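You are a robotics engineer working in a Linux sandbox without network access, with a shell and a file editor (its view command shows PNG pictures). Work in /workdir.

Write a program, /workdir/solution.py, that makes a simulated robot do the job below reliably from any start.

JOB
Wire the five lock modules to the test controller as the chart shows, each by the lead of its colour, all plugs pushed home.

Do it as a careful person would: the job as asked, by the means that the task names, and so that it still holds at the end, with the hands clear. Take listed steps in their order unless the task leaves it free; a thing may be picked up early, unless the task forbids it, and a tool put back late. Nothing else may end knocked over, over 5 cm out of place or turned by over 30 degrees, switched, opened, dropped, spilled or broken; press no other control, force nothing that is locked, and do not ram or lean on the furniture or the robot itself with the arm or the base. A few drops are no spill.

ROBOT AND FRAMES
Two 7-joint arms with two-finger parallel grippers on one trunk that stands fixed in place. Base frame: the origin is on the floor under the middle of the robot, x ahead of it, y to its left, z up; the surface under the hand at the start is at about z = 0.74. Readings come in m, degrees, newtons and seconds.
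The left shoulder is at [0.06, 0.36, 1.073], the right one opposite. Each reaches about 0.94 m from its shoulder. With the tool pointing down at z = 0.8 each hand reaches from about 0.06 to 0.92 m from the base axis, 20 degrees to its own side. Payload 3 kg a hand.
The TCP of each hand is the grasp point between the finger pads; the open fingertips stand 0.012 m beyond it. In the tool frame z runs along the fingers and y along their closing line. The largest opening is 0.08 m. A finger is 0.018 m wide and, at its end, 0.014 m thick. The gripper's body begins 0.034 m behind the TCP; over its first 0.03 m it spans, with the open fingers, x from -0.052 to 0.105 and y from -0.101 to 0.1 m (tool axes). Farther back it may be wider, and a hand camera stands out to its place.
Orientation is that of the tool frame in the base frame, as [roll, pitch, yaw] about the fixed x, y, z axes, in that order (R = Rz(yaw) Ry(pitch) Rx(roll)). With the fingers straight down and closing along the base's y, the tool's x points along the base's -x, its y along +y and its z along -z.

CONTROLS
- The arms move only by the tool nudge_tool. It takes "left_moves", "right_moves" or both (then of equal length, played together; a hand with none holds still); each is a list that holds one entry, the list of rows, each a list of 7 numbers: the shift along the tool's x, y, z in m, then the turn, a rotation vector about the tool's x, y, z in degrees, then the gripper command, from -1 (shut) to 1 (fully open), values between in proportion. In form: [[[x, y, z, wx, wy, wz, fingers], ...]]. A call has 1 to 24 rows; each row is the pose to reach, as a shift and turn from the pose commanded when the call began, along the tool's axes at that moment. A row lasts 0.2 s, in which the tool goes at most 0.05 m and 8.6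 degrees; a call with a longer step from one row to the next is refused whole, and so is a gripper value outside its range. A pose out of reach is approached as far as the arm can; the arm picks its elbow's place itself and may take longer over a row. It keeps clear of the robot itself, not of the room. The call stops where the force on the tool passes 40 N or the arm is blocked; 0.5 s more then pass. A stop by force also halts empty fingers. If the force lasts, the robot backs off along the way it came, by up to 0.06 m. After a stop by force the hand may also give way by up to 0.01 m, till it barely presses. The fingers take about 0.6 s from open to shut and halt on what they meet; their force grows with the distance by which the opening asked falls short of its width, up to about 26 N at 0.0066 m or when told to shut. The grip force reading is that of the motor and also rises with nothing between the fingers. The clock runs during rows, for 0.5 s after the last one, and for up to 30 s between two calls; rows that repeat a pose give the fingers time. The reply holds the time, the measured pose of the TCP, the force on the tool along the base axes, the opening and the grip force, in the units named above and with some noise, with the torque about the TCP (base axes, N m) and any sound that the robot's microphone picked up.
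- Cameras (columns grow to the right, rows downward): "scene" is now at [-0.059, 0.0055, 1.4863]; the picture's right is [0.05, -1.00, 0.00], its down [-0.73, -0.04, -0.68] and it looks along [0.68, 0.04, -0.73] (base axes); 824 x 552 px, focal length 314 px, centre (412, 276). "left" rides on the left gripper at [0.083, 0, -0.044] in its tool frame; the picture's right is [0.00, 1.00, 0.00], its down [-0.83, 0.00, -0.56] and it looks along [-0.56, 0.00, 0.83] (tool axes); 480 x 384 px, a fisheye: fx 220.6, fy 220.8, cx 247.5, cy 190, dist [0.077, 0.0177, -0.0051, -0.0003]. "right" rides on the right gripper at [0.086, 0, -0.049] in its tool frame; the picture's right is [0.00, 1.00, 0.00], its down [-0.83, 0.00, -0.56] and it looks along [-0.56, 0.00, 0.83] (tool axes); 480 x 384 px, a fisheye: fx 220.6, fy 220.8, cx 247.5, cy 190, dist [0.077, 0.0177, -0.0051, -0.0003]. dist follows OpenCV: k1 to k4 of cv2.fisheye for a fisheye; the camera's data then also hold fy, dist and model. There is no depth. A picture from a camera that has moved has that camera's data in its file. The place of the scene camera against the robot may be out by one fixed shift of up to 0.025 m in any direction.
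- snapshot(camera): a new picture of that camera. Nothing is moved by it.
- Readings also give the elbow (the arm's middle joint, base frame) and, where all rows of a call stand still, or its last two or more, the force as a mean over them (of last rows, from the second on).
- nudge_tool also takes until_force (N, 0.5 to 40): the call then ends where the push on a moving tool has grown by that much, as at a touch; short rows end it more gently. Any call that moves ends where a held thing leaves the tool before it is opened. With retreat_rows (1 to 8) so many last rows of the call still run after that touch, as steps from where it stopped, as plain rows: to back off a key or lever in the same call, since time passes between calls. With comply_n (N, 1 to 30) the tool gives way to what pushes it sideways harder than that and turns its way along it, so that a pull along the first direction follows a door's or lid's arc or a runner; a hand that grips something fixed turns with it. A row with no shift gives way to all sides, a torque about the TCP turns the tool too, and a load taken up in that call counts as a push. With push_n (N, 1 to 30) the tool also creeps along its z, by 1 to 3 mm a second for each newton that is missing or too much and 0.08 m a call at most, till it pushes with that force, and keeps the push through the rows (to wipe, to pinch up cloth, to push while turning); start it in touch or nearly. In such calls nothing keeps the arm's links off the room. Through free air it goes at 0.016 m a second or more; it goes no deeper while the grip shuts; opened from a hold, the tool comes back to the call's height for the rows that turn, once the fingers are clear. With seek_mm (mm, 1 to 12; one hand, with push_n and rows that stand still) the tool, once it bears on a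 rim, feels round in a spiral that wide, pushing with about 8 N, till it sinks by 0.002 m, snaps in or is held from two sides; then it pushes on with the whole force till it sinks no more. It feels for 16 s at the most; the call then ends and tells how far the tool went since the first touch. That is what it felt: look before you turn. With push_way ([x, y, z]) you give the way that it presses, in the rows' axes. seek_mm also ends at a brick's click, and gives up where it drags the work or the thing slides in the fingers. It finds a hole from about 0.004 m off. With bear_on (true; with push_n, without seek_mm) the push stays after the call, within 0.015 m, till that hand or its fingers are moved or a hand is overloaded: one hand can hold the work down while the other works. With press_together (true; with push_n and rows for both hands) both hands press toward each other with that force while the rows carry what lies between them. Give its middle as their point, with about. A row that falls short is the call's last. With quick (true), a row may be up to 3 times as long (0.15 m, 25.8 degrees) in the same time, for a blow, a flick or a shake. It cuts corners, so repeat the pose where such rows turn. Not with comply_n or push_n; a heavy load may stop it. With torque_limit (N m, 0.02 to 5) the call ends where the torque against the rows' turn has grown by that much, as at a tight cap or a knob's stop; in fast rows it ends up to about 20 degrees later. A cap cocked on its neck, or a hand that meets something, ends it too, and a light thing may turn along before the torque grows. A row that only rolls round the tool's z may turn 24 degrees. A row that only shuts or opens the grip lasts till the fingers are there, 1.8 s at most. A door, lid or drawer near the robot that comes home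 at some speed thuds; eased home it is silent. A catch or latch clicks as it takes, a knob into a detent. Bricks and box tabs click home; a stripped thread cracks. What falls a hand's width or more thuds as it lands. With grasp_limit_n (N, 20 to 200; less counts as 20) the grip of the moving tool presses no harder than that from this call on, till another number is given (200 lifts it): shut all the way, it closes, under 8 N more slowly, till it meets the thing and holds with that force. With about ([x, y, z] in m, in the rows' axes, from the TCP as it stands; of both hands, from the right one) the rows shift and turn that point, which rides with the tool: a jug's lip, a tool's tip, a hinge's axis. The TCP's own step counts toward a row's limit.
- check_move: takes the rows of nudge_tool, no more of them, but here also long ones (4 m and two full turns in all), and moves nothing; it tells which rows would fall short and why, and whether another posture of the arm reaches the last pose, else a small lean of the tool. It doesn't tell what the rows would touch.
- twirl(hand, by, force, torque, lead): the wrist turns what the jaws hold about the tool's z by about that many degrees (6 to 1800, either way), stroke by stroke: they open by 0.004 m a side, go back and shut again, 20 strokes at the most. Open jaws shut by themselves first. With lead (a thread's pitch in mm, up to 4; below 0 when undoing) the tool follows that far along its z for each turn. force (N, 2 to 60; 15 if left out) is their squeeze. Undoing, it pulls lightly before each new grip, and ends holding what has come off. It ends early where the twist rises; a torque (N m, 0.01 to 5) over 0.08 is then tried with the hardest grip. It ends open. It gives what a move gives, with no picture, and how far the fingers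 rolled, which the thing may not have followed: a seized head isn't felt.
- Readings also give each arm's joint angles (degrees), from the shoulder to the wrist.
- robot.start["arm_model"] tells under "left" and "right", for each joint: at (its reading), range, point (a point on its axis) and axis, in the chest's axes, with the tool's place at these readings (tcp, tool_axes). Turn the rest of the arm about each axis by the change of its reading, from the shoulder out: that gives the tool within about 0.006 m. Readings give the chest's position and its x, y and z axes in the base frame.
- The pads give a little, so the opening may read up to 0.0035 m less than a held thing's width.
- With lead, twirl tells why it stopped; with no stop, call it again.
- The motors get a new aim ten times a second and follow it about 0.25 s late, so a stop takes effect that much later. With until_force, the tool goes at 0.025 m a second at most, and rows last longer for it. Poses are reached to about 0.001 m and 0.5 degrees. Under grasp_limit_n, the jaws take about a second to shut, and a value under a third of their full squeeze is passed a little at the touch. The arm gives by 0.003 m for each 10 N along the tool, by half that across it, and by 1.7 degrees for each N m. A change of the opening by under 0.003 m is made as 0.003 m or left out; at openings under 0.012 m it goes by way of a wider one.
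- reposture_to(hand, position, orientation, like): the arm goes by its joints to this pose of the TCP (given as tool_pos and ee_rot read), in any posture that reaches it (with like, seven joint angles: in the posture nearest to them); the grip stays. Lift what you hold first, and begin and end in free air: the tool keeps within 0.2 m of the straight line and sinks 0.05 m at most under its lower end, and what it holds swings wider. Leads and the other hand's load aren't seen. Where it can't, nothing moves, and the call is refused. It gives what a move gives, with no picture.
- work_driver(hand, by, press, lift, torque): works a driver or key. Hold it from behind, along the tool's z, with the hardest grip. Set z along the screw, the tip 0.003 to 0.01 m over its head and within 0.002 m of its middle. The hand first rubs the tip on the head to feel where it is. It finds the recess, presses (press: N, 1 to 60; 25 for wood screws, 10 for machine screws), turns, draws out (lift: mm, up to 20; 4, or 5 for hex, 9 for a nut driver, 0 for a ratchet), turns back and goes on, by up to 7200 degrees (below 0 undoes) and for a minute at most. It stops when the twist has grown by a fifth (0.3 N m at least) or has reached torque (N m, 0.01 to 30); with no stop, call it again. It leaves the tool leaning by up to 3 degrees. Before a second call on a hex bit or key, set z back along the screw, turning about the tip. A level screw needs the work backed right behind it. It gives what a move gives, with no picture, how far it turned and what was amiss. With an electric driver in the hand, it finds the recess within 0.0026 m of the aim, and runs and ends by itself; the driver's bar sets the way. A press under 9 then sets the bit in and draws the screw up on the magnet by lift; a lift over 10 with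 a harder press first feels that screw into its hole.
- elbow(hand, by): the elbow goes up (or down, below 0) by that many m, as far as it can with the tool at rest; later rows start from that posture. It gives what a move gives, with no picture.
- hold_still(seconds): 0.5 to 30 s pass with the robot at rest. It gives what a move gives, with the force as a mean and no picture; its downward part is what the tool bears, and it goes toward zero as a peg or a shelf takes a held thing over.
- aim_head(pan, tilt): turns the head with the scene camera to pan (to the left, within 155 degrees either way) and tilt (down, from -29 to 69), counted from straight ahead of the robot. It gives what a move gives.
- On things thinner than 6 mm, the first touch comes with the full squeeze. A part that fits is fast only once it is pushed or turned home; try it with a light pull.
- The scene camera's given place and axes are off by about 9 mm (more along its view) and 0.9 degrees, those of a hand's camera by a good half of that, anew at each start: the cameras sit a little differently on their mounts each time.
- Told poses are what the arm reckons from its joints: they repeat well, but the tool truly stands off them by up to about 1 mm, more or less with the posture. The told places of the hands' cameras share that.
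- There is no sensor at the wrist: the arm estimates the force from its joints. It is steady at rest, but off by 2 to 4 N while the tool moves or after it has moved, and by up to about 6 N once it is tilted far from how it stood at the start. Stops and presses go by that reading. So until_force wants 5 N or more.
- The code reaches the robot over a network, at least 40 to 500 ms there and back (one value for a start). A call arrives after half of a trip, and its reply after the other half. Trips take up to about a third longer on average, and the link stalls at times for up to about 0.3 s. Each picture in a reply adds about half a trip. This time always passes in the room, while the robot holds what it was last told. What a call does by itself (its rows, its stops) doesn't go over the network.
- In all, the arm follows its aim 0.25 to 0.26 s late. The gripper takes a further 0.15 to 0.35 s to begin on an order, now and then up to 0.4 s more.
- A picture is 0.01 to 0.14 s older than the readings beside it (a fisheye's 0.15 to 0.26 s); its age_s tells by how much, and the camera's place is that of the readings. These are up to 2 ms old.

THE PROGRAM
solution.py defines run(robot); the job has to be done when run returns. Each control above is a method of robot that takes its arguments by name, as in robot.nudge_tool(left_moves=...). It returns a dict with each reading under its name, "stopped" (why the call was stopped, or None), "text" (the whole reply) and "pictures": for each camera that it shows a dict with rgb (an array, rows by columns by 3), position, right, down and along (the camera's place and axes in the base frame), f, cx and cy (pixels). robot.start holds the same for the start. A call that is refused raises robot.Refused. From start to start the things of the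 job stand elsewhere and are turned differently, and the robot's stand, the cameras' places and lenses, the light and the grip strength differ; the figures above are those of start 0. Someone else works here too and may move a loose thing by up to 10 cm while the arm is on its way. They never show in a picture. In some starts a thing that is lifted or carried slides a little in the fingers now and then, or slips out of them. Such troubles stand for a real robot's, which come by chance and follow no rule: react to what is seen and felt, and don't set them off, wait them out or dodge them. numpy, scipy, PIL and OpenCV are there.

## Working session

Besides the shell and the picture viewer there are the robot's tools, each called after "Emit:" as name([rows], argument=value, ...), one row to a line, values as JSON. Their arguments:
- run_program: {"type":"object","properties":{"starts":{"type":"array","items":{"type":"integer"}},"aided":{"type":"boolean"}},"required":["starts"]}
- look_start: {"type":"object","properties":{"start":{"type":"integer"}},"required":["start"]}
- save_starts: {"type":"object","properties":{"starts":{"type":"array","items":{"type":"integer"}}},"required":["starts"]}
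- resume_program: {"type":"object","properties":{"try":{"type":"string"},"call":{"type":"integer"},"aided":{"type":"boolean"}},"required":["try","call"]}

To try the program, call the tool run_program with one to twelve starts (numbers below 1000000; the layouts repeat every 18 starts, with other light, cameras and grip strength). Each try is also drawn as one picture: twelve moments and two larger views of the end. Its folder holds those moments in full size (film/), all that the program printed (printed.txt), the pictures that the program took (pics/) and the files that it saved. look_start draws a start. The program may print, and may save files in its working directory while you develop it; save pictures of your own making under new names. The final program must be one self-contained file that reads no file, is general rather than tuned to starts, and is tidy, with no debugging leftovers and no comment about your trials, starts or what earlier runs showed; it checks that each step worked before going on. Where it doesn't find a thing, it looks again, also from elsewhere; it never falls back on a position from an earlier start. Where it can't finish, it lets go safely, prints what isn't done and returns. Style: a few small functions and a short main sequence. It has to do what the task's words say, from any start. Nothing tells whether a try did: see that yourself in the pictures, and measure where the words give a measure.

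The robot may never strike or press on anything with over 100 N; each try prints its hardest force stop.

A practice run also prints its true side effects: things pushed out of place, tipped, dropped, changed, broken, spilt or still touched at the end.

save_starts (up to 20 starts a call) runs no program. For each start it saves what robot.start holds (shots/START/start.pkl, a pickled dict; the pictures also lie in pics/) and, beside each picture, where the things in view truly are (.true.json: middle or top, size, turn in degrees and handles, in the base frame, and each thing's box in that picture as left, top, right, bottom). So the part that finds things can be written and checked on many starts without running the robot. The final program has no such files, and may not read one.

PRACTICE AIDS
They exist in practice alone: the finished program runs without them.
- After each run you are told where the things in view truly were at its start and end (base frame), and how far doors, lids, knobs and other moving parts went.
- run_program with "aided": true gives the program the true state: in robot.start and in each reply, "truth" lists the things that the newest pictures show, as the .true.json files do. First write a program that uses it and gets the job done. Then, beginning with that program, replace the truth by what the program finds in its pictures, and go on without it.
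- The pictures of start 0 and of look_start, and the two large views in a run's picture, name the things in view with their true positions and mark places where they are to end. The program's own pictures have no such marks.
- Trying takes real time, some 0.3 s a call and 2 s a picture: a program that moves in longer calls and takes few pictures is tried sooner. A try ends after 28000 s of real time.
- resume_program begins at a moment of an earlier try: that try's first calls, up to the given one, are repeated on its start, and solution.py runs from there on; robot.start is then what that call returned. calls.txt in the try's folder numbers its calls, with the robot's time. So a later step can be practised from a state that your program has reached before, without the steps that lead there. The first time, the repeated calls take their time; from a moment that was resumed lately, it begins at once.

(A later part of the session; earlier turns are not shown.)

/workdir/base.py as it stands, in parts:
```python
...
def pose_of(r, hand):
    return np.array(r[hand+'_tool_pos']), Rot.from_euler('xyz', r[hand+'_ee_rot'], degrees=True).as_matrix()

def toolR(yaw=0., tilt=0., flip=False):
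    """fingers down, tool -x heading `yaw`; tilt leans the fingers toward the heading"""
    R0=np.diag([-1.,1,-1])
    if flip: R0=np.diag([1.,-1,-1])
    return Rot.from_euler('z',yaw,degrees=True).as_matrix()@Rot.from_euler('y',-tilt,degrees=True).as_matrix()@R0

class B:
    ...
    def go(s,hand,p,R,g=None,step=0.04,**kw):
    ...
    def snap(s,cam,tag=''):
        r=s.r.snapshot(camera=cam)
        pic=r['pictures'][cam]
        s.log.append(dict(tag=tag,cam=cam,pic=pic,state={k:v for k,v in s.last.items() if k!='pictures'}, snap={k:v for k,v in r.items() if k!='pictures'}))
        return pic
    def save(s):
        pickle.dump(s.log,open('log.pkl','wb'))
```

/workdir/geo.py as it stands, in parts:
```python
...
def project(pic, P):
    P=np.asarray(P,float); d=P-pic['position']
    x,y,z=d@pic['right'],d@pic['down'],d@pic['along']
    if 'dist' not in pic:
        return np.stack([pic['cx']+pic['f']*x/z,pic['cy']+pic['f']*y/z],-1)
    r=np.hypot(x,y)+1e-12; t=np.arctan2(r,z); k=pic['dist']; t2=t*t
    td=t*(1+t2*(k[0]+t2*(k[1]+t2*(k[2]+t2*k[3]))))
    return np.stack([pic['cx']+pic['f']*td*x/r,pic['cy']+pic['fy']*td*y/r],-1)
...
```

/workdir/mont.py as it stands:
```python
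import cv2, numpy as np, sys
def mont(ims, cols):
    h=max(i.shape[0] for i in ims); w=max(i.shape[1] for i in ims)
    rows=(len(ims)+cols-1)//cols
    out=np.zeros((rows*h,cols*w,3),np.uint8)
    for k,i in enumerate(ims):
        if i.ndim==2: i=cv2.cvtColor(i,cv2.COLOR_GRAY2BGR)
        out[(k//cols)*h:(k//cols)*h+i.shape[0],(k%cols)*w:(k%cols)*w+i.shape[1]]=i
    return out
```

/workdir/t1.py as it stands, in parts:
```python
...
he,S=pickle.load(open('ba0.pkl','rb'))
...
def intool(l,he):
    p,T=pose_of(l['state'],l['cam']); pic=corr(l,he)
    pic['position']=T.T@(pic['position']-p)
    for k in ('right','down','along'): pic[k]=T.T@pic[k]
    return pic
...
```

Emit:
resume_program(try="004_start0", call=36, aided=true)

```text
start 0: the program ran to its end; ended at 65 s after 23 calls; force stops 1, the hardest at 40 N; side effects: none; picture: runs/005_start0/film.png
truly, at the start (base frame, m): white lead middle [0.595, -0.122, 0.742]; white plug middle [0.611, 0.138, 0.746], turned -4.0 degrees; white plug middle [0.576, -0.382, 0.746], turned 176.0 degrees; red lead middle [0.502, -0.064, 0.742]; red plug middle [0.498, 0.197, 0.746], turned 1.0 degrees; red plug middle [0.502, -0.324, 0.746], turned -179.0 degrees; blue lead middle [0.667, -0.12, 0.742]; blue plug middle [0.688, 0.14, 0.746], turned -5.0 degrees; blue plug middle [0.642, -0.379, 0.746], turned 175.0 degrees; green lead middle [0.578, -0.026, 0.742]; green plug middle [0.584, 0.237, 0.746], turned -2.0 degrees; green plug middle [0.569, -0.289, 0.746], turned 178.0 degrees; yellow lead middle [0.646, 0.066, 0.742]; yellow plug middle [0.646, 0.326, 0.746], turned 0.0 degrees; yellow plug middle [0.643, -0.195, 0.746], turned 180.0 degrees; wiring chart middle [0.939,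 -0.122, 0.923], turned -87.0 degrees
truly, at the end (base frame, m): white lead middle [0.595, -0.122, 0.742]; white plug middle [0.611, 0.138, 0.746], turned -4.0 degrees; white plug middle [0.576, -0.382, 0.746], turned 176.0 degrees; red lead middle [0.562, -0.092, 0.749]; red plug middle [0.731, 0.072, 0.775], turned -90.0 degrees; red plug middle [0.504, -0.335, 0.746], turned -174.0 degrees; blue lead middle [0.667, -0.12, 0.742]; blue plug middle [0.688, 0.14, 0.746], turned -5.0 degrees; blue plug middle [0.642, -0.379, 0.746], turned 175.0 degrees; green lead middle [0.578, -0.026, 0.742]; green plug middle [0.584, 0.237, 0.746], turned -2.0 degrees; green plug middle [0.569, -0.289, 0.746], turned 178.0 degrees; yellow lead middle [0.646, 0.066, 0.742]; yellow plug middle [0.646, 0.326, 0.746], turned 0.0 degrees; yellow plug middle [0.643, -0.195, 0.746], turned 180.0 degrees; wiring chart middle [0.939, -0.122, 0.923], turned -87.0 degrees
start 42.4 [0.7139, 0.0712, 0.7838] [180.0, 12.0, -179.9] [0.5, -0.1, -2.5] [0.08, 0.08, 0.1] 0.015 None {}
x-0.026 44.1 [0.7179, 0.0713, 0.7835] [180.0, 12.0, -179.9] [0.9, -0.4, -0.9] [0.02, 0.13, 0.12] 0.015 None {}
x-0.024 45.3 [0.72, 0.0719, 0.7843] [180.0, 12.0, -179.9] [1.2, -0.8, -1.4] [0.06, 0.09, 0.08] 0.015 None {}
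x-0.022 46.6 [0.7222, 0.0721, 0.7847] [180.0, 12.1, 179.7] [-0.9, -1.0, 0.6] [0.21, 0.01, 0.2] 0.015 None {}
x-0.020 47.9 [0.7236, 0.072, 0.7846] [179.9, 12.0, 180.0] [-1.2, 1.1, 2.6] [0.18, -0.1, 0.17] 0.015 None {}
x-0.018 49.1 [0.7247, 0.0723, 0.7847] [179.8, 12.1, -179.9] [-7.9, 1.8, 6.5] [0.24, -0.11, 0.2] 0.015 None {}
x-0.016 50.5 [0.7266, 0.072, 0.7844] [179.8, 12.1, -179.8] [-14.7, 4.6, 9.3] [0.27, -0.18, 0.27] 0.015 None {}
x-0.014 51.9 [0.7301, 0.0721, 0.7843] [-179.8, 11.7, -179.9] [-13.1, 4.0, 9.7] [0.23, -0.1, 0.22] 0.015 None {'heard': 'snap'}
x-0.012 53.2 [0.7309, 0.0719, 0.7844] [-180.0, 11.6, 179.9] [-19.9, 7.5, 13.5] [0.21, -0.01, 0.2] 0.015 None {}
x-0.010 54.6 [0.7315, 0.072, 0.7837] [179.9, 11.7, 180.0] [-26.5, 10.6, 15.1] [0.14, 0.23, 0.18] 0.0152 None {}
    [([0.731, 0.072, 0.775], -90.0, 92)]
relax 55.7 [0.7315, 0.0721, 0.7836] [-180.0, 12.0, 179.8] [-26.7, 10.5, 13.7] [0.14, 0.31, 0.23] 0.015 None {}
pull 56.5 [0.7315, 0.0721, 0.7835] [-180.0, 12.1, 179.8] [-24.3, 10.2, 13.2] [0.13, 0.3, 0.23] 0.015 None {}
pull 57.5 [0.7315, 0.072, 0.7835] [179.9, 12.3, -179.9] [-18.4, 9.2, 11.7] [0.12, 0.27, 0.12] 0.015 None {}
    [([0.731, 0.072, 0.775], -90.0, 92)]
relax 58.5 [0.7315, 0.072, 0.7835] [-180.0, 12.3, -179.8] [-18.5, 9.3, 11.5] [0.11, 0.26, 0.13] 0.015 None {}
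left go [0.7315 0.072  0.7837] err [ 2.3 -3.4 -0.9] [-0.4  0.3 -0.1] None [31.9, 51.4, -9.2, 88.6, 4.6, 29.7, 23.0] [-8.4, 1.4, 5.3] 0.0264 t 60.7
open 60.7 [0.7338, 0.0686, 0.7828] [-179.6, 11.7, -180.0] [-8.4, 1.4, 5.3] [0.16, 0.38, 0.25] 0.0264 None {}
left go [0.7265 0.072  0.8237] err [ 1.9  0.  -2.9] [ 0.2 -0.1 -0.1] None [32.9, 46.0, -10.3, 92.4, 3.6, 31.3, 23.5] [0.8, -0.6, -1.5] 0.026 t 63.0
    [([0.731, 0.072, 0.775], -90.0, 92)]
```

```bash
cd /workdir; cat > ex5.py <<'E'
def run(robot):
    b=B(robot); b.grip['left']=-1
    def show(t,h='left'):
        r=b.last; print(t,r['time'],r[h+'_tool_pos'],r[h+'_ee_rot'],r[h+'_force'],r[h+'_grip_width'],r['stopped'],{k:v for k,v in r.items() if not k.startswith(('left','right','chest','head','stop')) and k not in('text','truth','pictures','time')})
    def tr():
        b.snap('right','side'); print('   ',[(t['centre'],t['yaw'],t['tilt']) for t in b.log[-1]['snap']['truth'] if t['name']=='red plug'][:1])
    try:
        b.last=robot.hold_still(seconds=0.5); show('start')
        R=toolR(0,12)
        for p,y in (([0.6,0.2,0.8],100),([0.6,0.2,0.8],150),([0.8,-0.2,0.8],0)):
            p0,R0=pose_of(b.last,'left')
            c=robot.check_move(left_moves=[[[*map(float,R0.T@(np.array(p)-p0)),*map(float,Rot.from_matrix(R0.T@toolR(y,15)).as_rotvec(degrees=True)),-1]]]); print({k:v for k,v in c.items() if k not in('truth',)})
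        s=np.array([0.744,0.0719,0.7748+0.0093])
        way=[float(v) for v in R.T@[1,0,0]]
        for off,seek in (((0,0),4),((0.001,0),0),((0,0.001),0),((0.002,0),4),((0,-0.003),5)):
            t=s+[-0.0245,*off]
            for k in range(4):
                b.go('left',t,R,step=0.005); e=(pose_of(b.last,'left')[0]-t)*1000; print('  e',np.round(e,1),end='')
                if np.abs(e[1:]).max()<0.25: break
            print()
            kw=dict(seek_mm=seek) if seek else {}
            b.last=robot.nudge_tool(left_moves=[[[0,0,0,0,0,0,-1]]*(2 if seek else 10)],push_n=27,push_way=way,**kw); show(str((off,seek)))
            b.last=robot.hold_still(seconds=0.5); show('  rest')
            tr()
            b.last=robot.nudge_tool(left_moves=[[[*(-np.array(way)*0.001*k).tolist(),0,0,0,-1] for k in range(1,18)]]); show('  pulled')
            tr()
    finally:
        b.save()
E
cat base.py ex5.py > solution.py
```

```text
(no output)
```

Emit:
resume_program(try="004_start0", call=36, aided=true)

```text
start 0: the program ran to its end; ended at 106 s after 49 calls; force stops 0; side effects: rig red lead a is still touched; picture: runs/006_start0/film.png
truly, at the start (base frame, m): white lead middle [0.595, -0.122, 0.742]; white plug middle [0.611, 0.138, 0.746], turned -4.0 degrees; white plug middle [0.576, -0.382, 0.746], turned 176.0 degrees; red lead middle [0.502, -0.064, 0.742]; red plug middle [0.498, 0.197, 0.746], turned 1.0 degrees; red plug middle [0.502, -0.324, 0.746], turned -179.0 degrees; blue lead middle [0.667, -0.12, 0.742]; blue plug middle [0.688, 0.14, 0.746], turned -5.0 degrees; blue plug middle [0.642, -0.379, 0.746], turned 175.0 degrees; green lead middle [0.578, -0.026, 0.742]; green plug middle [0.584, 0.237, 0.746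], turned -2.0 degrees; green plug middle [0.569, -0.289, 0.746], turned 178.0 degrees; yellow lead middle [0.646, 0.066, 0.742]; yellow plug middle [0.646, 0.326, 0.746], turned 0.0 degrees; yellow plug middle [0.643, -0.195, 0.746], turned 180.0 degrees; wiring chart middle [0.939, -0.122, 0.923], turned -87.0 degrees
truly, at the end (base frame, m): white lead middle [0.595, -0.122, 0.742]; white plug middle [0.611, 0.138, 0.746], turned -4.0 degrees; white plug middle [0.576, -0.382, 0.746], turned 176.0 degrees; red lead middle [0.553, -0.089, 0.748]; red plug middle [0.714, 0.072, 0.775], turned -90.0 degrees; red plug middle [0.504, -0.335, 0.746], turned -174.0 degrees; blue lead middle [0.667, -0.12, 0.742]; blue plug middle [0.688, 0.14, 0.746], turned -5.0 degrees; blue plug middle [0.642, -0.379, 0.746], turned 175.0 degrees; green lead middle [0.578, -0.026, 0.742]; green plug middle [0.584, 0.237, 0.746], turned -2.0 degrees; green plug middle [0.569, -0.289, 0.746], turned 178.0 degrees; yellow lead middle [0.646, 0.066, 0.742]; yellow plug middle [0.646, 0.326, 0.746], turned 0.0 degrees; yellow plug middle [0.643, -0.195, 0.746], turned 180.0 degrees; wiring chart middle [0.939, -0.122, 0.923], turned -87.0 degrees
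179.0, 10.0, 180.0] [-0.7, -1.3, -2.0] 0.015 None {}
    [([0.731, 0.072, 0.776], -90.0, 89)]
  pulled 56.0 [0.7152, 0.0714, 0.7849] [179.0, 10.0, 180.0] [-0.1, -0.8, -1.7] 0.015 None {'heard': 'pop'}
    [([0.715, 0.072, 0.776], -90.0, 89)]
  e [-0.2  0.6  0.5]  e [-0.2  0.3  0.4]  e [-0.2 -0.3 -0.5]  e [-0.2 -0.3  0.2]
((0.001, 0), 0) 62.2 [0.7313, 0.0721, 0.7847] [179.5, 11.1, 179.9] [-27.6, 4.2, 4.5] 0.015 None {'heard': 'snap'}
  rest 63.3 [0.7313, 0.0721, 0.7847] [179.5, 11.1, 179.9] [-27.4, 4.2, 4.8] 0.015 None {}
    [([0.731, 0.072, 0.776], -90.0, 90)]
  pulled 67.5 [0.7237, 0.0724, 0.7846] [179.9, 12.1, 179.9] [1.3, -2.4, -3.2] 0.015 None {'heard': 'pop'}
    [([0.723, 0.072, 0.776], -90.0, 91)]
  e [-0.9  0.6 -0.8]  e [0.1 0.3 0. ]  e [ 0.1 -0.5 -0.1]  e [-0.1  0.4  0. ]
((0, 0.001), 0) 73.7 [0.7314, 0.072, 0.7849] [179.6, 11.1, 179.9] [-29.2, 6.7, 5.0] 0.015 None {'heard': 'snap'}
  rest 74.8 [0.7314, 0.072, 0.7849] [179.6, 11.1, 179.9] [-28.2, 6.5, 4.4] 0.015 None {}
    [([0.731, 0.072, 0.776], -90.0, 90)]
  pulled 79.1 [0.7253, 0.0721, 0.7847] [179.9, 11.8, -180.0] [5.0, -0.9, -4.9] 0.015 None {}
    [([0.724, 0.072, 0.776], -90.0, 91)]
  e [-1.9 -0.4  1.1]  e [-0.9 -0.4 -0.5]  e [0.1 0.9 0.3]  e [ 0.  -0.2  0.4]
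((0.002, 0), 4) 87.1 [0.7319, 0.0723, 0.7847] [179.8, 10.1, -179.9] [-1.3, 0.2, -0.1] 0.015 stopped in row 2 (left hand): it sank and bears again, or is held from two sides; the commanded pose is now the measured one {'the left tool went since the first touch': [0.0075, -0.0001, 0.0004], 'heard': 'snap'}
  rest 88.2 [0.7319, 0.0723, 0.7847] [179.8, 10.1, -179.9] [-0.1, -0.1, -0.5] 0.015 None {}
    [([0.731, 0.072, 0.776], -90.0, 90)]
  pulled 92.5 [0.7152, 0.0717, 0.7847] [179.8, 10.1, -179.9] [0.2, -1.8, -2.4] 0.015 None {'heard': 'pop'}
    [([0.714, 0.072, 0.776], -90.0, 90)]
  e [-0.5  0.4  0.5]  e [ 0.8 -0.5 -0.4]  e [-0.2  0.5  0. ]  e [-0.3 -0.6  0.1]
((0, -0.003), 5) 100.4 [0.7318, 0.0721, 0.7837] [179.2, 9.9, -180.0] [-1.2, 0.8, 0.6] 0.015 stopped in row 2 (left hand): it sank and bears again, or is held from two sides; the commanded pose is now the measured one {'the left tool went since the first touch': [0.0095, 0.0004, 0.0025], 'heard': 'snap'}
  rest 101.6 [0.7318, 0.0721, 0.7837] [179.2, 9.9, -180.0] [0.4, 0.6, 0.6] 0.015 None {}
    [([0.73, 0.072, 0.775], -90.0, 93)]
  pulled 106.0 [0.7152, 0.0722, 0.7834] [179.2, 10.0, -180.0] [-0.3, -0.1, -2.6] 0.015 None {'heard': 'pop'}
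    [([0.714, 0.072, 0.775], -90.0, 93)]
```

```bash
cd /workdir; head -12 runs/006_start0/printed.txt
```

```text
start 42.4 [0.7136, 0.0713, 0.7839] [-180.0, 12.0, -179.9] [0.5, -0.1, -2.5] 0.015 None {}
{'stopped': None, 'text': 'every row is in reach', 'every row is in reach': '', 'pictures': {}}
{'stopped': None, 'text': 'left hand would fall short: row 1 (row 1: joint 2, 7 at its end (1 is at the shoulder); short by 0.008 m and 9.0 degrees; another posture of the arm reaches the last pose)', 'left hand would fall short': 'row 1 (row 1: joint 2, 7 at its end (1 is at the shoulder); short by 0.008 m and 9.0 degrees; another posture of the arm reaches the last pose)', 'pictures': {}}
{'stopped': None, 'text': 'left hand would fall short: row 1 (row 1: the arm would meet the other arm; short by 0.131 m and 1.0 degrees; no clear posture reaches the last pose from here)', 'left hand would fall short': 'row 1 (row 1: the arm would meet the other arm; short by 0.131 m and 1.0 degrees; no clear posture reaches the last pose from here)', 'pictures': {}}
  e [-0.5 -0.7 -0.5]  e [0.5 0.6 0.6]  e [ 0.6  0.5 -0.7]  e [-0.5 -0.4  0.6]
((0, 0), 4) 50.5 [0.7312, 0.072, 0.7854] [179.0, 10.0, 180.0] [-1.5, -0.9, -1.7] 0.015 stopped in row 2 (left hand): it sank and bears again, or is held from two sides; the commanded pose is now the measured one {'the left tool went since the first touch': [0.0072, 0.0, 0.0004], 'heard': 'snap'}
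  rest 51.7 [0.7312, 0.072, 0.7854] [179.0, 10.0, 180.0] [-0.7, -1.3, -2.0] 0.015 None {}
    [([0.731, 0.072, 0.776], -90.0, 89)]
  pulled 56.0 [0.7152, 0.0714, 0.7849] [179.0, 10.0, 180.0] [-0.1, -0.8, -1.7] 0.015 None {'heard': 'pop'}
    [([0.715, 0.072, 0.776], -90.0, 89)]
  e [-0.2  0.6  0.5]  e [-0.2  0.3  0.4]  e [-0.2 -0.3 -0.5]  e [-0.2 -0.3  0.2]
((0.001, 0), 0) 62.2 [0.7313, 0.0721, 0.7847] [179.5, 11.1, 179.9] [-27.6, 4.2, 4.5] 0.015 None {'heard': 'snap'}
```

```bash
mkdir -p /workdir/src; cd /workdir; cat > src/a_geo.py <<'E'
"""Wires the five lock modules to the test controller.

Work is planned in the bench frame: its origin lies on the table under the controller's middle
socket, x runs into the sockets, y to the left, z up. Lengths are in m, angles in degrees.
"""
import cv2
import numpy as np
from scipy import ndimage
from scipy.optimize import least_squares
from scipy.spatial.transform import Rotation

HANDS = {"left": 1, "right": -1}
TABLE_Z = 0.74

# The rig. Cases: (y of the middle, half width, height). Sockets: (y, kind).
CASES = {"FINGER": (0.248, 0.041, 0.065), "KEYPAD": (0.158, 0.042, 0.065),
         "controller": (0.0, 0.110, 0.069), "MOTOR": (-0.1577, 0.041, 0.065),
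         "DOOR": (-0.2407, 0.034, 0.065), "POWER": (-0.3236, 0.041, 0.065)}
SOCKETS = {"FINGER": (0.248, "flat"), "KEYPAD": (0.158, "flat"), "J1": (0.084, "barrel"),
           "J2": (0.042, "flat"), "J3": (0.0, "barrel"), "J4": (-0.042, "flat"),
           "J5": (-0.084, "jack"), "MOTOR": (-0.1577, "barrel"), "DOOR": (-0.2407, "jack"),
           "POWER": (-0.3236, "barrel")}
SOCKET_Z = 0.035
OPENING = {"flat": (0.0135, 0.0055), "barrel": (0.0065, 0.0065), "jack": (0.0047, 0.0047)}
PIN = {"flat": 0.008, "barrel": 0.009, "jack": 0.013}
BODY = np.array([0.026, 0.016, 0.012])


# ---------------------------------------------------------------- geometry

def frame(position=(0, 0, 0), heading=0.0, pitch=0.0, roll=0.0):
    """A 4x4 pose; a positive pitch raises its x axis."""
    pose = np.eye(4)
    pose[:3, :3] = Rotation.from_euler("xyz", [roll, -pitch, heading], degrees=True).as_matrix()
    pose[:3, 3] = position
    return pose


def angles(pose):
    """Heading, pitch and roll, as frame() takes them."""
    roll, pitch, heading = Rotation.from_matrix(pose[:3, :3]).as_euler("xyz", degrees=True)
    return np.array([heading, -pitch, roll])


def carry(pose, points):
    return np.asarray(points, float) @ pose[:3, :3].T + pose[:3, 3]


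def wrap(angle):
    return (angle + 180.0) % 360.0 - 180.0


def grid(*axes):
    return np.stack(np.meshgrid(*axes, indexing="ij"), -1)


def socket_at(name):
    return np.array([0.0, SOCKETS[name][0], SOCKET_Z])


inv = np.linalg.inv


class View:
    """A picture together with the pose of its camera."""

    def __init__(self, picture, pose):
        self.picture, self.pose = picture, pose
        self.rgb = picture["rgb"].astype(np.float32)
        self.centre = np.array([picture["cx"], picture["cy"]])
        self.focal = np.array([picture["f"], picture.get("fy", picture["f"])])

    def pixels(self, points, pose=None):
        p = carry(inv(self.pose if pose is None else pose), points)
        if "dist" not in self.picture:
            return self.centre + self.focal * p[..., :2] / p[..., 2:]
        r = np.hypot(p[..., :1], p[..., 1:2]) + 1e-12
        t = np.arctan2(r, p[..., 2:])
        bent = t * np.polyval([*self.picture["dist"][::-1], 1.0], t * t)
        return self.centre + self.focal * p[..., :2] / r * bent

    def sample(self, points, image=None):
        """What the picture shows at a 2-D array of points."""
        uv = self.pixels(points).astype(np.float32)
        return cv2.remap(self.rgb if image is None else image, uv, None, cv2.INTER_LINEAR)


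def told_pose(picture):
    pose = np.eye(4)
    axes = np.column_stack([picture[k] for k in ("right", "down", "along")])
    pose[:3, :3] = Rotation.from_matrix(axes).as_matrix()
    pose[:3, 3] = picture["position"]
    return pose

E
cat > src/b_rig.py <<'E'

# ---------------------------------------------------------------- finding the rig

def rig_pattern(step):
    """Points on and round the rig, with the brightness and warmth that they should show."""
    rows = []
    for y in np.arange(-0.40, 0.33, step):
        case = next((n for n, (mid, half, _) in CASES.items() if abs(y - mid) < half), None)
        beside = not -0.366 < y < 0.29
        label = case == "controller" and abs((y + 0.021) % 0.042 - 0.021) < 0.015
        if beside:
            rows += [(x, y, 0.0, 0.6, 0.0) for x in (-0.02, 0.0, 0.02)]
            continue
        top = CASES[case][2] if case else 0.065
        front, lid, warm = {None: (0.15, 0.3, 0.0), "controller": (0.25, 0.5, -1.0)}.get(case, (0.45, 0.8, 1.0))
        rows += [(-0.022, y, 0.0, 0.6, 0.0)]
        rows += [(0.0, y, z, front, warm) for z in (0.012, 0.024, 0.043)]
        rows += [(0.0, y, 0.055, *((0.45, 0.0) if label else (front, warm))),
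                 (0.013, y, top, *((0.85, 0.0) if label else (lid, warm))), (0.023, y, top, lid, warm)]
        if case in ("KEYPAD", "POWER") and abs(y - CASES[case][0]) < 0.032:
            rows += [(0.044, y, z, 0.1, 0.0) for z in (0.10, 0.13)] if case == "KEYPAD" else [(0.025, y, 0.077, 0.1, 0.0)]
    rows = np.array(rows)
    return rows[:, :3], rows[:, 3:]


def match_rig(view, xs, ys, headings, step):
    """The place (x, y, heading) among the given ones where the view looks most like the rig."""
    points, wanted = rig_pattern(step)
    rgb = cv2.GaussianBlur(view.rgb, (0, 0), 0.8) + 8
    warmth = np.log(rgb[..., 0] / rgb[..., 2])
    looks = np.dstack([np.log(rgb.mean(2)), np.clip(warmth - np.median(warmth), -0.2, 0.2)])
    wanted = (wanted - wanted.mean(0)) / wanted.std(0)
    shifts = grid(xs, ys, [TABLE_Z]).reshape(-1, 1, 3)
    best = (-1.0, None)
    for heading in headings:
        seen = view.sample(shifts + carry(frame(heading=heading), points), looks)
        seen -= seen.mean(1, keepdims=True)
        score = ((seen * wanted).mean(1) / (seen.std(1) + 0.02)).mean(1)
        k = score.argmax()
        best = max(best, (score[k], (*shifts[k, 0, :2], heading)), key=lambda b: b[0])
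    return best[0], np.array(best[1])


def rig_in_scene(view):
    _, (x, y, heading) = match_rig(view, np.arange(0.45, 0.95, 0.012), np.arange(-0.35, 0.35, 0.012),
                                   np.arange(-30, 31, 3.0), 0.014)
    near = np.arange(-0.016, 0.017, 0.002)
    return match_rig(view, x + near, y + near, heading + np.arange(-3, 3.1, 0.5), 0.005)

E
cat > t3.py <<'E'
import pickle,json,time
exec(open('src/a_geo.py').read()); exec(open('src/b_rig.py').read())
for s in range(18):
    st=pickle.load(open(f'shots/{s}/start.pkl','rb')); p=st['pictures']['scene']; t=time.time()
    sc,(x,y,h)=rig_in_scene(View(p,told_pose(p)))
    B=inv(frame((x,y,.74),h))
    T=[t for t in json.load(open(f'shots/{s}/pics/000_scene.true.json'))['things'] if 'plug' in t['name'] or 'chart' in t['name']]
    print(s,'%.2f'%sc,np.round([x,y,h],3),'%.1f'%(time.time()-t),' '.join('%s(%d,%d)'%(t['name'][0:2],*(carry(B,t['centre'])[:2]*1000)) for t in T))
E
python3 t3.py
```

```text
0 0.70 [0.756 0.006 2.5  ] 3.0 wh(-139,138) wh(-196,-379) re(-249,202) re(-268,-318) bl(-62,136) bl(-130,-379) gr(-161,238) gr(-199,-286) ye(-95,324) ye(-121,-195) wi(177,-135)
1 0.74 [0.6   0.108 0.   ] 2.9 wh(-149,114) wh(-144,-406) re(-226,121) re(-195,-399) bl(-66,141) bl(-62,-379) gr(-161,215) gr(-172,-310) ye(-90,244) ye(-112,-276) wi(223,-106)
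2 0.72 [ 0.71  -0.034  0.5  ] 2.9 wh(-161,91) wh(-139,-429) re(-274,249) re(-246,-262) bl(-62,202) bl(-74,-317) gr(-225,343) gr(-184,-181) ye(-162,271) ye(-110,-247)
3 0.73 [ 0.58   0.088 -0.5  ] 3.0 wh(-108,137) wh(-131,-382) re(-119,244) re(-202,-263) bl(-33,178) bl(-58,-341) gr(-148,152) gr(-174,-371) ye(-74,205) ye(-141,-303) wi(241,-130)
4 0.70 [0.576 0.042 0.   ] 2.8 wh(-128,154) wh(-110,-365) re(-191,150) re(-167,-370) bl(-21,178) bl(-23,-342) gr(-154,374) gr(-162,-151) ye(-55,221) ye(-73,-299) wi(218,-90)
5 0.67 [ 0.696 -0.002 -0.5  ] 2.9 wh(-122,100) wh(-71,-416) re(-220,131) re(-205,-382) bl(-40,189) bl(-37,-331) gr(-192,230) gr(-229,-287) ye(-78,215) ye(-175,-296) wi(180,-71)
6 0.70 [ 0.72  -0.024 -0.5  ] 2.9 wh(-100,140) wh(-131,-380) re(-210,296) re(-193,-225) bl(-45,157) bl(-59,-362) gr(-162,360) gr(-138,-165) ye(-93,228) ye(-90,-292)
7 0.68 [0.688 0.018 0.5  ] 2.8 wh(-126,123) wh(-90,-396) re(-206,216) re(-208,-305) bl(-35,197) bl(-41,-323) gr(-146,336) gr(-175,-188) ye(-88,272) ye(-83,-248) wi(233,47)
8 0.70 [0.736 0.048 1.5  ] 2.8 wh(-125,96) wh(-40,-417) re(-176,133) re(-230,-369) bl(-47,164) bl(-95,-353) gr(-212,251) gr(-164,-269) ye(-96,339) ye(-129,-177) wi(204,73)
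9 0.72 [ 0.604 -0.068  1.   ] 2.8 wh(-139,100) wh(-88,-415) re(-215,96) re(-142,-419) bl(-54,202) bl(-67,-317) gr(-134,321) gr(-154,-203) ye(-169,234) ye(-127,-261) wi(203,-50)
10 0.72 [0.644 0.072 0.5  ] 2.8 wh(-141,153) wh(-154,-365) re(-209,206) re(-245,-312) bl(-65,173) bl(-103,-346) gr(-148,256) gr(-188,-268) ye(-96,326) ye(-157,-188) wi(229,-102)
11 0.73 [0.736 0.092 0.5  ] 2.8 wh(-81,101) wh(-107,-417) re(-223,259) re(-226,-261) bl(-50,214) bl(-58,-306) gr(-78,320) gr(-162,-186) ye(-115,234) ye(-148,-272) wi(249,-10)
12 0.70 [ 0.754 -0.038 -0.5  ] 2.8 wh(-128,194) wh(-114,-325) re(-213,246) re(-211,-274) bl(-63,233) bl(-48,-286) gr(-143,303) gr(-172,-221) ye(-104,301) ye(-92,-219)
13 0.72 [0.642 0.148 1.5  ] 2.8 wh(-113,175) wh(-129,-345) re(-185,109) re(-174,-411) bl(-79,170) bl(-50,-346) gr(-158,320) gr(-101,-193) ye(-62,241) ye(-110,-278) wi(224,-49)
14 0.73 [ 0.57  -0.022 -0.5  ] 2.8 wh(-107,133) wh(-70,-381) re(-119,110) re(-166,-393) bl(-51,177) bl(-34,-343) gr(-197,302) gr(-139,-216) ye(-98,294) ye(-112,-224) wi(284,45)
15 0.74 [ 0.768  0.    -1.   ] 2.9 wh(-168,94) wh(-105,-422) re(-271,105) re(-168,-403) bl(-78,165) bl(-78,-356) gr(-221,231) gr(-253,-290) ye(-98,273) ye(-101,-248)
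16 0.71 [0.724 0.062 1.   ] 2.8 wh(-67,84) wh(-51,-437) re(-238,146) re(-213,-374) bl(-144,169) bl(-125,-350) gr(-180,339) gr(-190,-186) ye(-96,280) ye(-87,-239) wi(165,-11)
17 0.71 [ 0.78  -0.016 -0.5  ] 2.8 wh(-161,138) wh(-147,-381) re(-277,241) re(-247,-279) bl(-74,212) bl(-77,-308) gr(-227,233) gr(-191,-291) ye(-133,317) ye(-120,-203)
```

```bash
cd /workdir; cat > ex6.py <<'E'
def run(robot):
    b=B(robot)
    def snap(h,tag):
        b.last=robot.hold_still(seconds=0.5); b.snap(h,tag)
    def show(t,h='left'):
        r=b.last; print(t,r['time'],r[h+'_tool_pos'],r[h+'_ee_rot'],r[h+'_force'],r[h+'_grip_width'],r[h+'_grip_force'],r['stopped'],{k:v for k,v in r.items() if not k.startswith(('left','right','chest','head','stop')) and k not in('text','truth','pictures','time')})
    def tr(col,near):
        T=[t for t in b.log[-1]['snap']['truth'] if t['name']==col+' plug']
        t=min(T,key=lambda t:np.linalg.norm(np.array(t['centre'])-near)); print('    ',col,t['centre'],t['yaw'],t['tilt'],t['foot_top_z']); return t
    def endgrip(h,col,c,head,tilt,zt,to):
        R=toolR(head,tilt); p=np.array([c[0],c[1],0.74+zt])-R[:,2]*0.012
        b.go(h,p+[0,0,0.03],R,g=-0.1); snap(h,'hover')
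        b.go(h,p,R,step=0.005); show('down',h); snap(h,'down'); tr(col,p)
        b.go(h,p,R,g=-1); show('shut',h)
        b.go(h,p+[0,0,0.04],R,step=0.02); snap(h,'lifted'); tr(col,p); show('lifted',h)
        R2=toolR(to[2],tilt); q=np.array([to[0],to[1],0.74+zt+0.001])-R2[:,2]*0.012
        b.go(h,q+[0,0,0.04],R2,step=0.02); b.go(h,q,R2,step=0.01); show('laid',h); b.go(h,q,R2,g=-0.1); b.go(h,q+[0,0,0.04],R2); snap(h,'laid')
        return tr(col,q)
    def side(h,col,t,low,sy,tilt=12):
        head=(t['yaw']+90+180)%360-180; R=toolR(head,tilt); c=np.array(t['centre']); a=np.radians(tilt)
        if col=='green': c=c-0.002*np.array([np.cos(np.radians(head)),np.sin(np.radians(head)),0])
        p=np.array([c[0],c[1],0.74+low+0.012*np.cos(a)+0.009*np.sin(a)])
        b.go(h,p+[0,0,0.03],R,g=-0.4); snap(h,'hover'); b.go(h,p,R,step=0.005); show('down',h)
        b.go(h,p,R,g=-1); show('shut',h); dz=pose_of(b.last,h)[0][2]-0.746
        b.go(h,p+[0,0,0.06],R,step=0.02); snap(h,'held'); tr(col,p)
        R=toolR(0,tilt); s=np.array([0.744,sy,0.7748+dz])
        b.go(h,s+[-0.06,0,0.02],R,step=0.025); b.go(h,s+[-0.045,0,-0.005],R,step=0.025); snap(h,'pre'); tr(col,s)
        b.go(h,s+[-0.029,0,0],R,step=0.01)
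        b.last=robot.nudge_tool(**{h+'_moves':[[[0,0,0,0,0,0,-1]]*2]},push_n=30,push_way=[float(v) for v in R.T@[1,0,0]],seek_mm=4); show('seek',h)
        p,R=pose_of(b.last,h); snap(h,'in'); tr(col,s)
        b.go(h,p,R,g=-0.4); b.go(h,p+[-0.01,0,0.05],R); snap(h,'out'); tr(col,s)
    try:
        b.go('right',[0.45,-0.45,1.0],toolR())
        b.go('left',[0.6,0.2,0.85],toolR(0,0))
        t=endgrip('left','blue',[0.688,0.140],-5,22,0.009,[0.545,0.10,-35])
        side('left','blue',t,0.005,-0.0543)
        b.go('left',[0.45,0.45,1.0],toolR())
        b.go('right',[0.55,-0.3,0.85],toolR(0,0))
        t=endgrip('right','green',[0.569,-0.287],-2,22,0.009,[0.54,-0.25,30])
        side('right','green',t,0.005,-0.0961)
        t=endgrip('right','yellow',[0.643,-0.195],0,22,0.008,[0.56,-0.23,30])
        side('right','yellow',t,0.005,-0.0123)
        b.go('right',[0.45,-0.45,1.0],toolR()); b.snap('scene')
    finally:
        b.save()
E
cat base.py ex6.py > solution.py
```

```text
(no output)
```

Emit:
run_program(starts=[0], aided=true)

```text
start 0: the program ran to its end; ended at 160 s after 114 calls; force stops 0; side effects: none; picture: runs/007_start0/film.png
truly, at the start (base frame, m): white lead middle [0.595, -0.122, 0.742]; white plug middle [0.611, 0.138, 0.746], turned -4.0 degrees; white plug middle [0.576, -0.382, 0.746], turned 176.0 degrees; red lead middle [0.502, -0.064, 0.742]; red plug middle [0.498, 0.197, 0.746], turned 1.0 degrees; red plug middle [0.502, -0.324, 0.746], turned -179.0 degrees; blue lead middle [0.667, -0.12, 0.742]; blue plug middle [0.688, 0.14, 0.746], turned -5.0 degrees; blue plug middle [0.642, -0.379, 0.746], turned 175.0 degrees; green lead middle [0.578, -0.026, 0.742]; green plug middle [0.584, 0.237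, 0.746], turned -2.0 degrees; green plug middle [0.569, -0.289, 0.746], turned 178.0 degrees; yellow lead middle [0.646, 0.066, 0.742]; yellow plug middle [0.646, 0.326, 0.746], turned 0.0 degrees; yellow plug middle [0.643, -0.195, 0.746], turned 180.0 degrees; wiring chart middle [0.939, -0.122, 0.923], turned -87.0 degrees
truly, at the end (base frame, m): white lead middle [0.595, -0.122, 0.742]; white plug middle [0.611, 0.138, 0.746], turned -4.0 degrees; white plug middle [0.576, -0.382, 0.746], turned 176.0 degrees; red lead middle [0.502, -0.064, 0.742]; red plug middle [0.498, 0.197, 0.746], turned 1.0 degrees; red plug middle [0.502, -0.324, 0.746], turned -179.0 degrees; blue lead middle [0.595, -0.161, 0.749]; blue plug middle [0.73, -0.053, 0.776], turned -92.0 degrees; blue plug middle [0.659, -0.366, 0.746], turned -157.0 degrees; green lead middle [0.59, 0.036, 0.75]; green plug middle [0.585, 0.274, 0.746], turned 6.0 degrees; green plug middle [0.733, -0.096, 0.776], turned -90.0 degrees; yellow lead middle [0.612, 0.066, 0.752]; yellow plug middle [0.643, 0.273, 0.746], turned 3.0 degrees; yellow plug middle [0.731, -0.012, 0.776], turned -89.0 degrees
[-0.7, 0.4, 3.8] 0.0271 25.6 None {}
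     green [0.569, -0.288, 0.784] 177.0 91 [0.777, 0.79]
lifted 69.4 [0.5642, -0.2862, 0.7985] [-179.8, 21.8, 178.1] [-0.8, 1.5, -0.1] 0.0271 25.9 None {}
laid 72.7 [0.5358, -0.2527, 0.7609] [-179.9, 22.0, -150.0] [-1.0, 0.6, -1.6] 0.0271 26.2 None {}
     green [0.539, -0.263, 0.746] -167.0 90 [0.74, 0.752]
down 83.1 [0.5387, -0.261, 0.7587] [-179.9, 11.7, 103.1] [-2.7, 1.3, 1.4] 0.024 0.1 None {}
shut 84.4 [0.5387, -0.2608, 0.7587] [-179.9, 12.1, 103.1] [-2.1, 0.1, -0.3] 0.0147 26.4 None {}
     green [0.539, -0.263, 0.805] -167.0 90 [0.799, 0.812]
     green [0.702, -0.095, 0.771] -90.0 91 [0.764, 0.777]
seek 97.0 [0.7318, -0.0969, 0.7878] [-179.0, 9.0, 179.9] [-3.3, 1.5, 0.6] 0.0147 26.2 stopped in row 2 (right hand): it sank and bears again, or is held from two sides; the commanded pose is now the measured one {'the right tool went since the first touch': [0.0136, 0.0, 0.0], 'heard': 'snap'}
     green [0.733, -0.096, 0.776] -90.0 90 [0.77, 0.782]
     green [0.733, -0.096, 0.776] -90.0 90 [0.77, 0.783]
down 107.8 [0.6388, -0.1939, 0.7614] [179.8, 22.2, -179.8] [-1.4, 2.9, 2.8] 0.0361 0.7 None {}
     yellow [0.642, -0.195, 0.746] -178.0 92 [0.739, 0.753]
shut 110.4 [0.6381, -0.1949, 0.7611] [179.8, 22.2, 179.9] [-4.4, 2.6, 7.8] 0.0271 26.2 None {}
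right go [ 0.6385 -0.195   0.7991] err [-0.2 -1.  -4. ] [-0.1  0.1 -0.1] None [33.6, 34.5, -14.7, 127.6, 11.4, -1.5, 11.6] [-1.9, 0.7, -1.0] 0.0271 t 111.6
     yellow [0.642, -0.195, 0.78] 180.0 92 [0.773, 0.787]
lifted 112.8 [0.6385, -0.196, 0.7952] [-179.9, 22.0, 179.9] [-1.7, 0.6, -1.0] 0.0271 26.1 None {}
laid 116.3 [0.556, -0.2324, 0.7613] [-179.9, 21.9, -149.9] [-1.4, -1.0, 1.8] 0.0271 26.1 None {}
     yellow [0.559, -0.232, 0.746] -157.0 90 [0.74, 0.752]
down 127.1 [0.5599, -0.2318, 0.7584] [-179.8, 12.1, 113.2] [-1.8, 1.2, 1.1] 0.024 0.1 None {}
shut 128.5 [0.5581, -0.2323, 0.7584] [179.5, 11.7, 112.8] [-2.4, -0.1, 0.1] 0.0147 26.1 None {}
     yellow [0.56, -0.231, 0.807] -156.0 91 [0.8, 0.813]
     yellow [0.701, -0.011, 0.77] -90.0 91 [0.764, 0.777]
seek 150.9 [0.7299, -0.0127, 0.7884] [-178.1, 9.5, -179.0] [-3.5, 1.3, 1.2] 0.0147 25.8 stopped in row 2 (right hand): it sank and bears again, or is held from two sides; the commanded pose is now the measured one {'the right tool went since the first touch': [0.0075, 0.0, 0.0012], 'heard': 'snap'}
     yellow [0.731, -0.012, 0.776] -89.0 89 [0.77, 0.783]
     yellow [0.731, -0.012, 0.776] -89.0 89 [0.77, 0.783]
```

```bash
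cd /workdir; head -20 runs/007_start0/printed.txt | cut -c1-330; python3 -c "
from mont import *
import pickle
L=pickle.load(open('runs/007_start0/log.pkl','rb'))
ims=[]
for k in (1,2,3,5,6,7,8,10,11,15,19,24):
    im=cv2.resize(L[k]['pic']['rgb'][180:330,148:348,::-1],None,fx=2,fy=2,interpolation=cv2.INTER_CUBIC); cv2.putText(im,L[k]['tag'],(5,20),0,0.6,(0,255,255),1); ims.append(im)
m=mont(ims,4)
sc=cv2.resize(L[-1]['pic']['rgb'][200:330,280:600,::-1],None,fx=3,fy=3,interpolation=cv2.INTER_CUBIC)
cv2.imwrite('v/a.png',np.vstack([m,np.pad(sc,((0,0),(0,640),(0,0)))]))
"
```

```text
down 8.4 [0.6838, 0.1404, 0.7617] [179.7, 22.1, 174.8] [0.6, 1.1, 0.5] 0.0363 0.1 None {}
     blue [0.688, 0.14, 0.746] -5.0 89 [0.74, 0.752]
shut 11.0 [0.6836, 0.1405, 0.762] [-179.9, 21.7, 175.0] [-2.0, -0.4, 4.4] 0.0268 26.6 None {}
left go [0.6835 0.1404 0.8001] err [-0.3  0.  -3.6] [-0. -0. -0.] None [26.7, 39.1, -8.1, 115.1, -11.0, 4.9, 27.0] [-0.7, 0.0, -2.3] 0.0268 t 12.1
     blue [0.687, 0.14, 0.781] -5.0 90 [0.774, 0.787]
lifted 13.2 [0.6832, 0.1404, 0.7964] [-180.0, 22.0, 175.0] [-0.7, 0.5, -2.4] 0.0268 25.6 None {}
laid 17.3 [0.5416, 0.1028, 0.7619] [179.9, 22.1, 145.2] [-0.9, 0.1, -0.9] 0.0268 26.3 None {}
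     blue [0.544, 0.106, 0.746] -18.0 90 [0.74, 0.752]
down 27.4 [0.5436, 0.106, 0.759] [-179.9, 12.1, -107.7] [0.2, -0.8, -1.4] 0.024 0.0 None {}
shut 28.7 [0.5448, 0.106, 0.7579] [179.6, 12.0, -107.8] [-0.6, -0.5, -0.9] 0.015 26.3 None {}
     blue [0.544, 0.106, 0.807] -18.0 90 [0.8, 0.813]
     blue [0.699, -0.055, 0.77] -90.0 90 [0.763, 0.776]
seek 48.9 [0.7306, -0.0545, 0.7885] [179.3, 8.9, -178.9] [-1.8, 0.5, -1.9] 0.0147 26.2 stopped in row 2 (left hand): it sank and bears again, or is held from two sides; the commanded pose is now the measured one {'the left tool went since the first touch': [0.007, -0.0004, 0.0007], 'heard': 'snap'}
     blue [0.73, -0.055, 0.776] -89.0 89 [0.77, 0.783]
     blue [0.73, -0.055, 0.776] -89.0 89 [0.77, 0.783]
down 64.4 [0.5646, -0.287, 0.7605] [-179.8, 22.2, 178.1] [-0.9, 2.8, 1.8] 0.0359 0.2 None {}
     green [0.569, -0.289, 0.746] 178.0 90 [0.74, 0.752]
shut 67.1 [0.5643, -0.2872, 0.7608] [-179.9, 22.2, 178.0] [-0.7, 0.4, 3.8] 0.0271 25.6 None {}
     green [0.569, -0.288, 0.784] 177.0 91 [0.777, 0.79]
lifted 69.4 [0.5642, -0.2862, 0.7985] [-179.8, 21.8, 178.1] [-0.8, 1.5, -0.1] 0.0271 25.9 None {}
```

View /workdir/v/a.png

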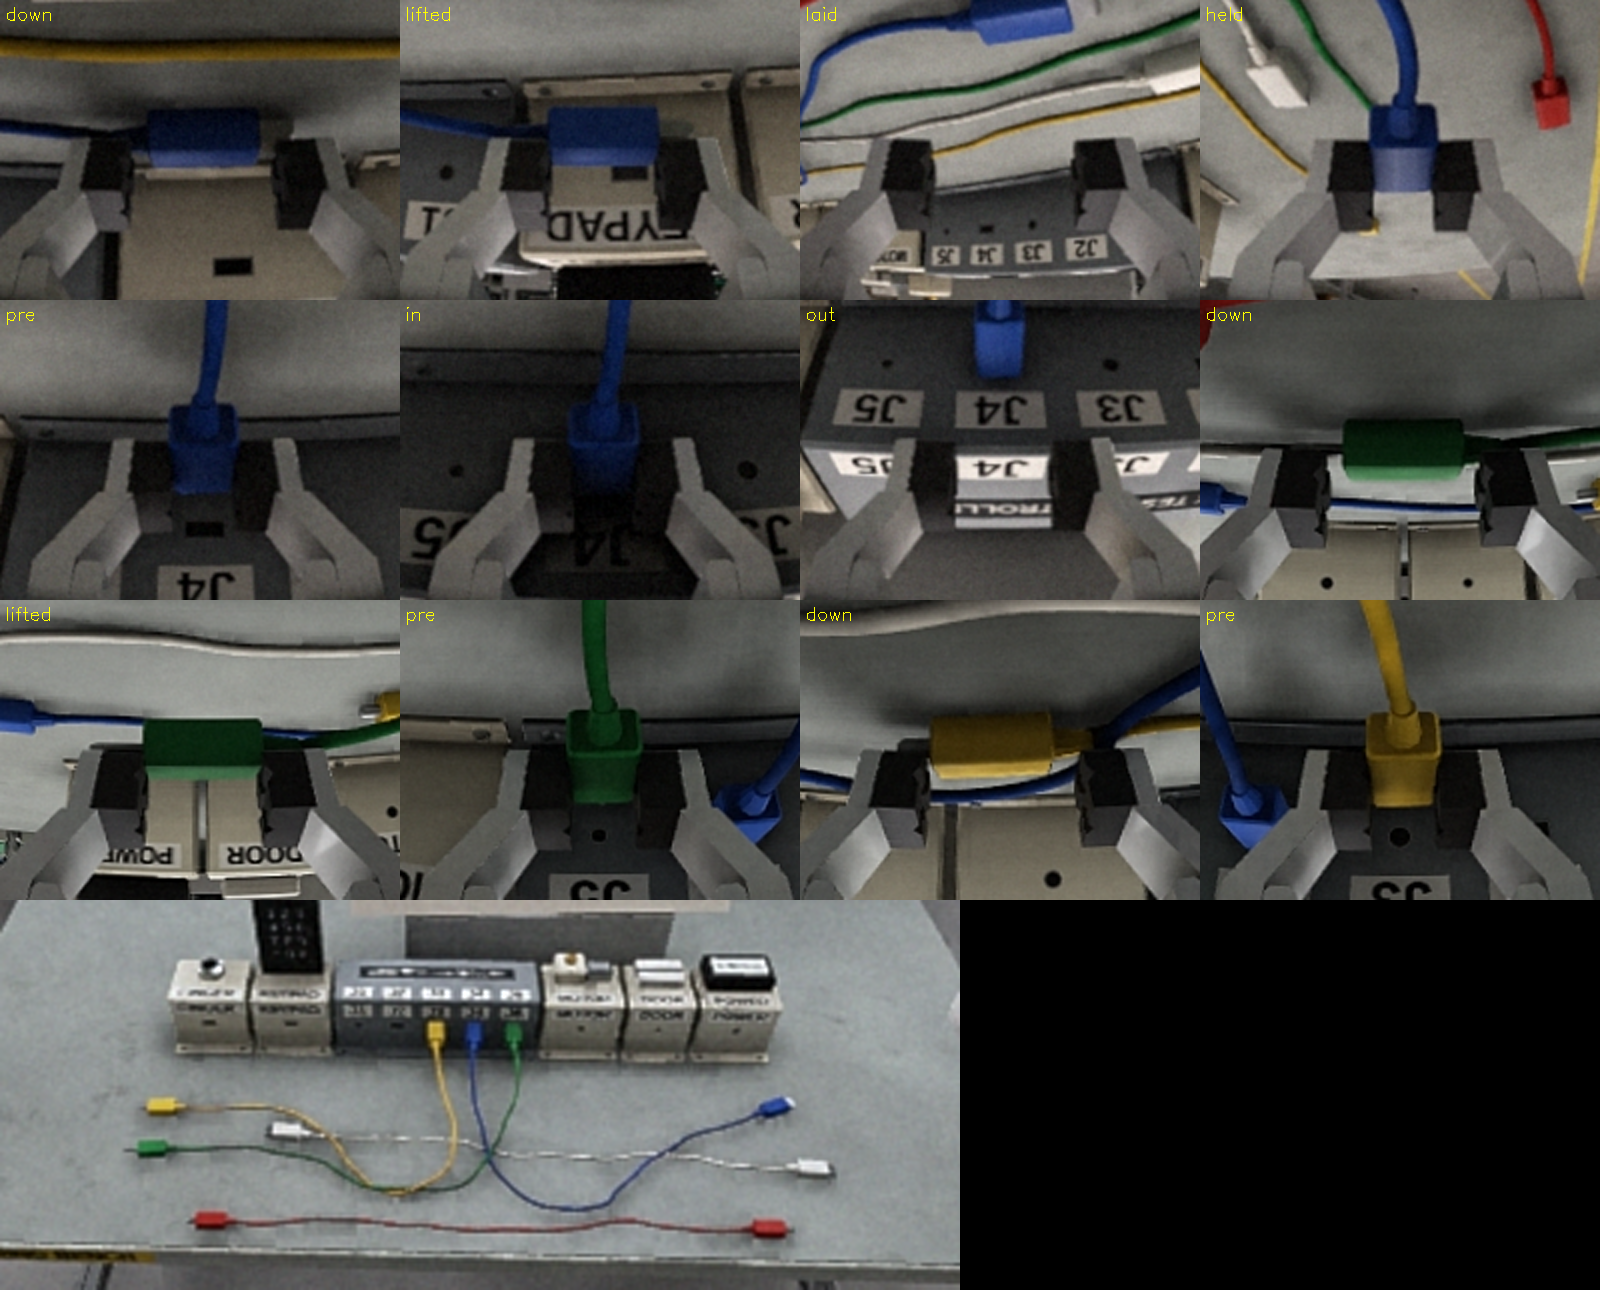

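```bash
cd /workdir; cat > t4.py <<'E'
from t1 import *
from scipy.optimize import least_squares
F=[l for l in L if l['tag']=='fing']
for l in F:
    w=l['state'][l['cam']+'_grip_width']
    if w<0.03: continue
    pic=intool(l,he[l['cam']]); g=pic['rgb'].astype(np.float32).mean(2); g=cv2.GaussianBlur(g,(0,0),0.7)
    uv=[]
    for s in (-1,1):
        c=project(pic,[0,s*(w/2+0.004),0.004]); u,v=np.round(c).astype(int)
        win=g[v-40:v+40,u-30:u+30]; dark=np.percentile(win,8); th=dark+0.33*(np.median(win)-dark)
        m=cv2.morphologyEx((win<th).astype(np.uint8),cv2.MORPH_OPEN,np.ones((3,3)))
        lab,n=ndi.label(m); m=lab==lab[40,30]; cy,cx=ndi.center_of_mass(m); uv.append([u-30+cx,v-40+cy])
    r=least_squares(lambda x:np.r_[(project(pic,[[x[0],x[3]-w/2-x[1],x[2]],[x[0],x[3]+w/2+x[1],x[2]]])-uv).ravel(),100*(x[2]-0.004)],[0,0.004,0.004,0],x_scale=1e-3)
    print(l['cam'],w,m.sum(),np.round(dark),np.round(th),np.round(r.x*1000,2),np.round(r.fun,2))
E
python3 t4.py
```

```text
left 0.0801 1075 14.0 51.0 [ 0.34  5.34  4.   -0.52] [-0.01  0.18 -0.01 -0.18 -0.  ]
left 0.0601 1041 14.0 52.0 [ 0.33  5.29  4.   -0.66] [-0.01  0.24 -0.01 -0.24 -0.  ]
left 0.04 992 14.0 52.0 [ 0.5   5.33  4.   -0.35] [-0.01  0.28 -0.01 -0.28 -0.  ]
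right 0.0801 1280 12.0 50.0 [-1.93  5.96  4.    1.27] [ 0. -0.  0.  0.  0.]
right 0.0601 1256 13.0 52.0 [-1.78  5.64  4.    0.74] [ 0.   -0.07  0.01  0.07 -0.  ]
right 0.04 1179 11.0 48.0 [-1.02  5.41  4.    1.05] [ 0.   -0.06  0.    0.06  0.  ]
```

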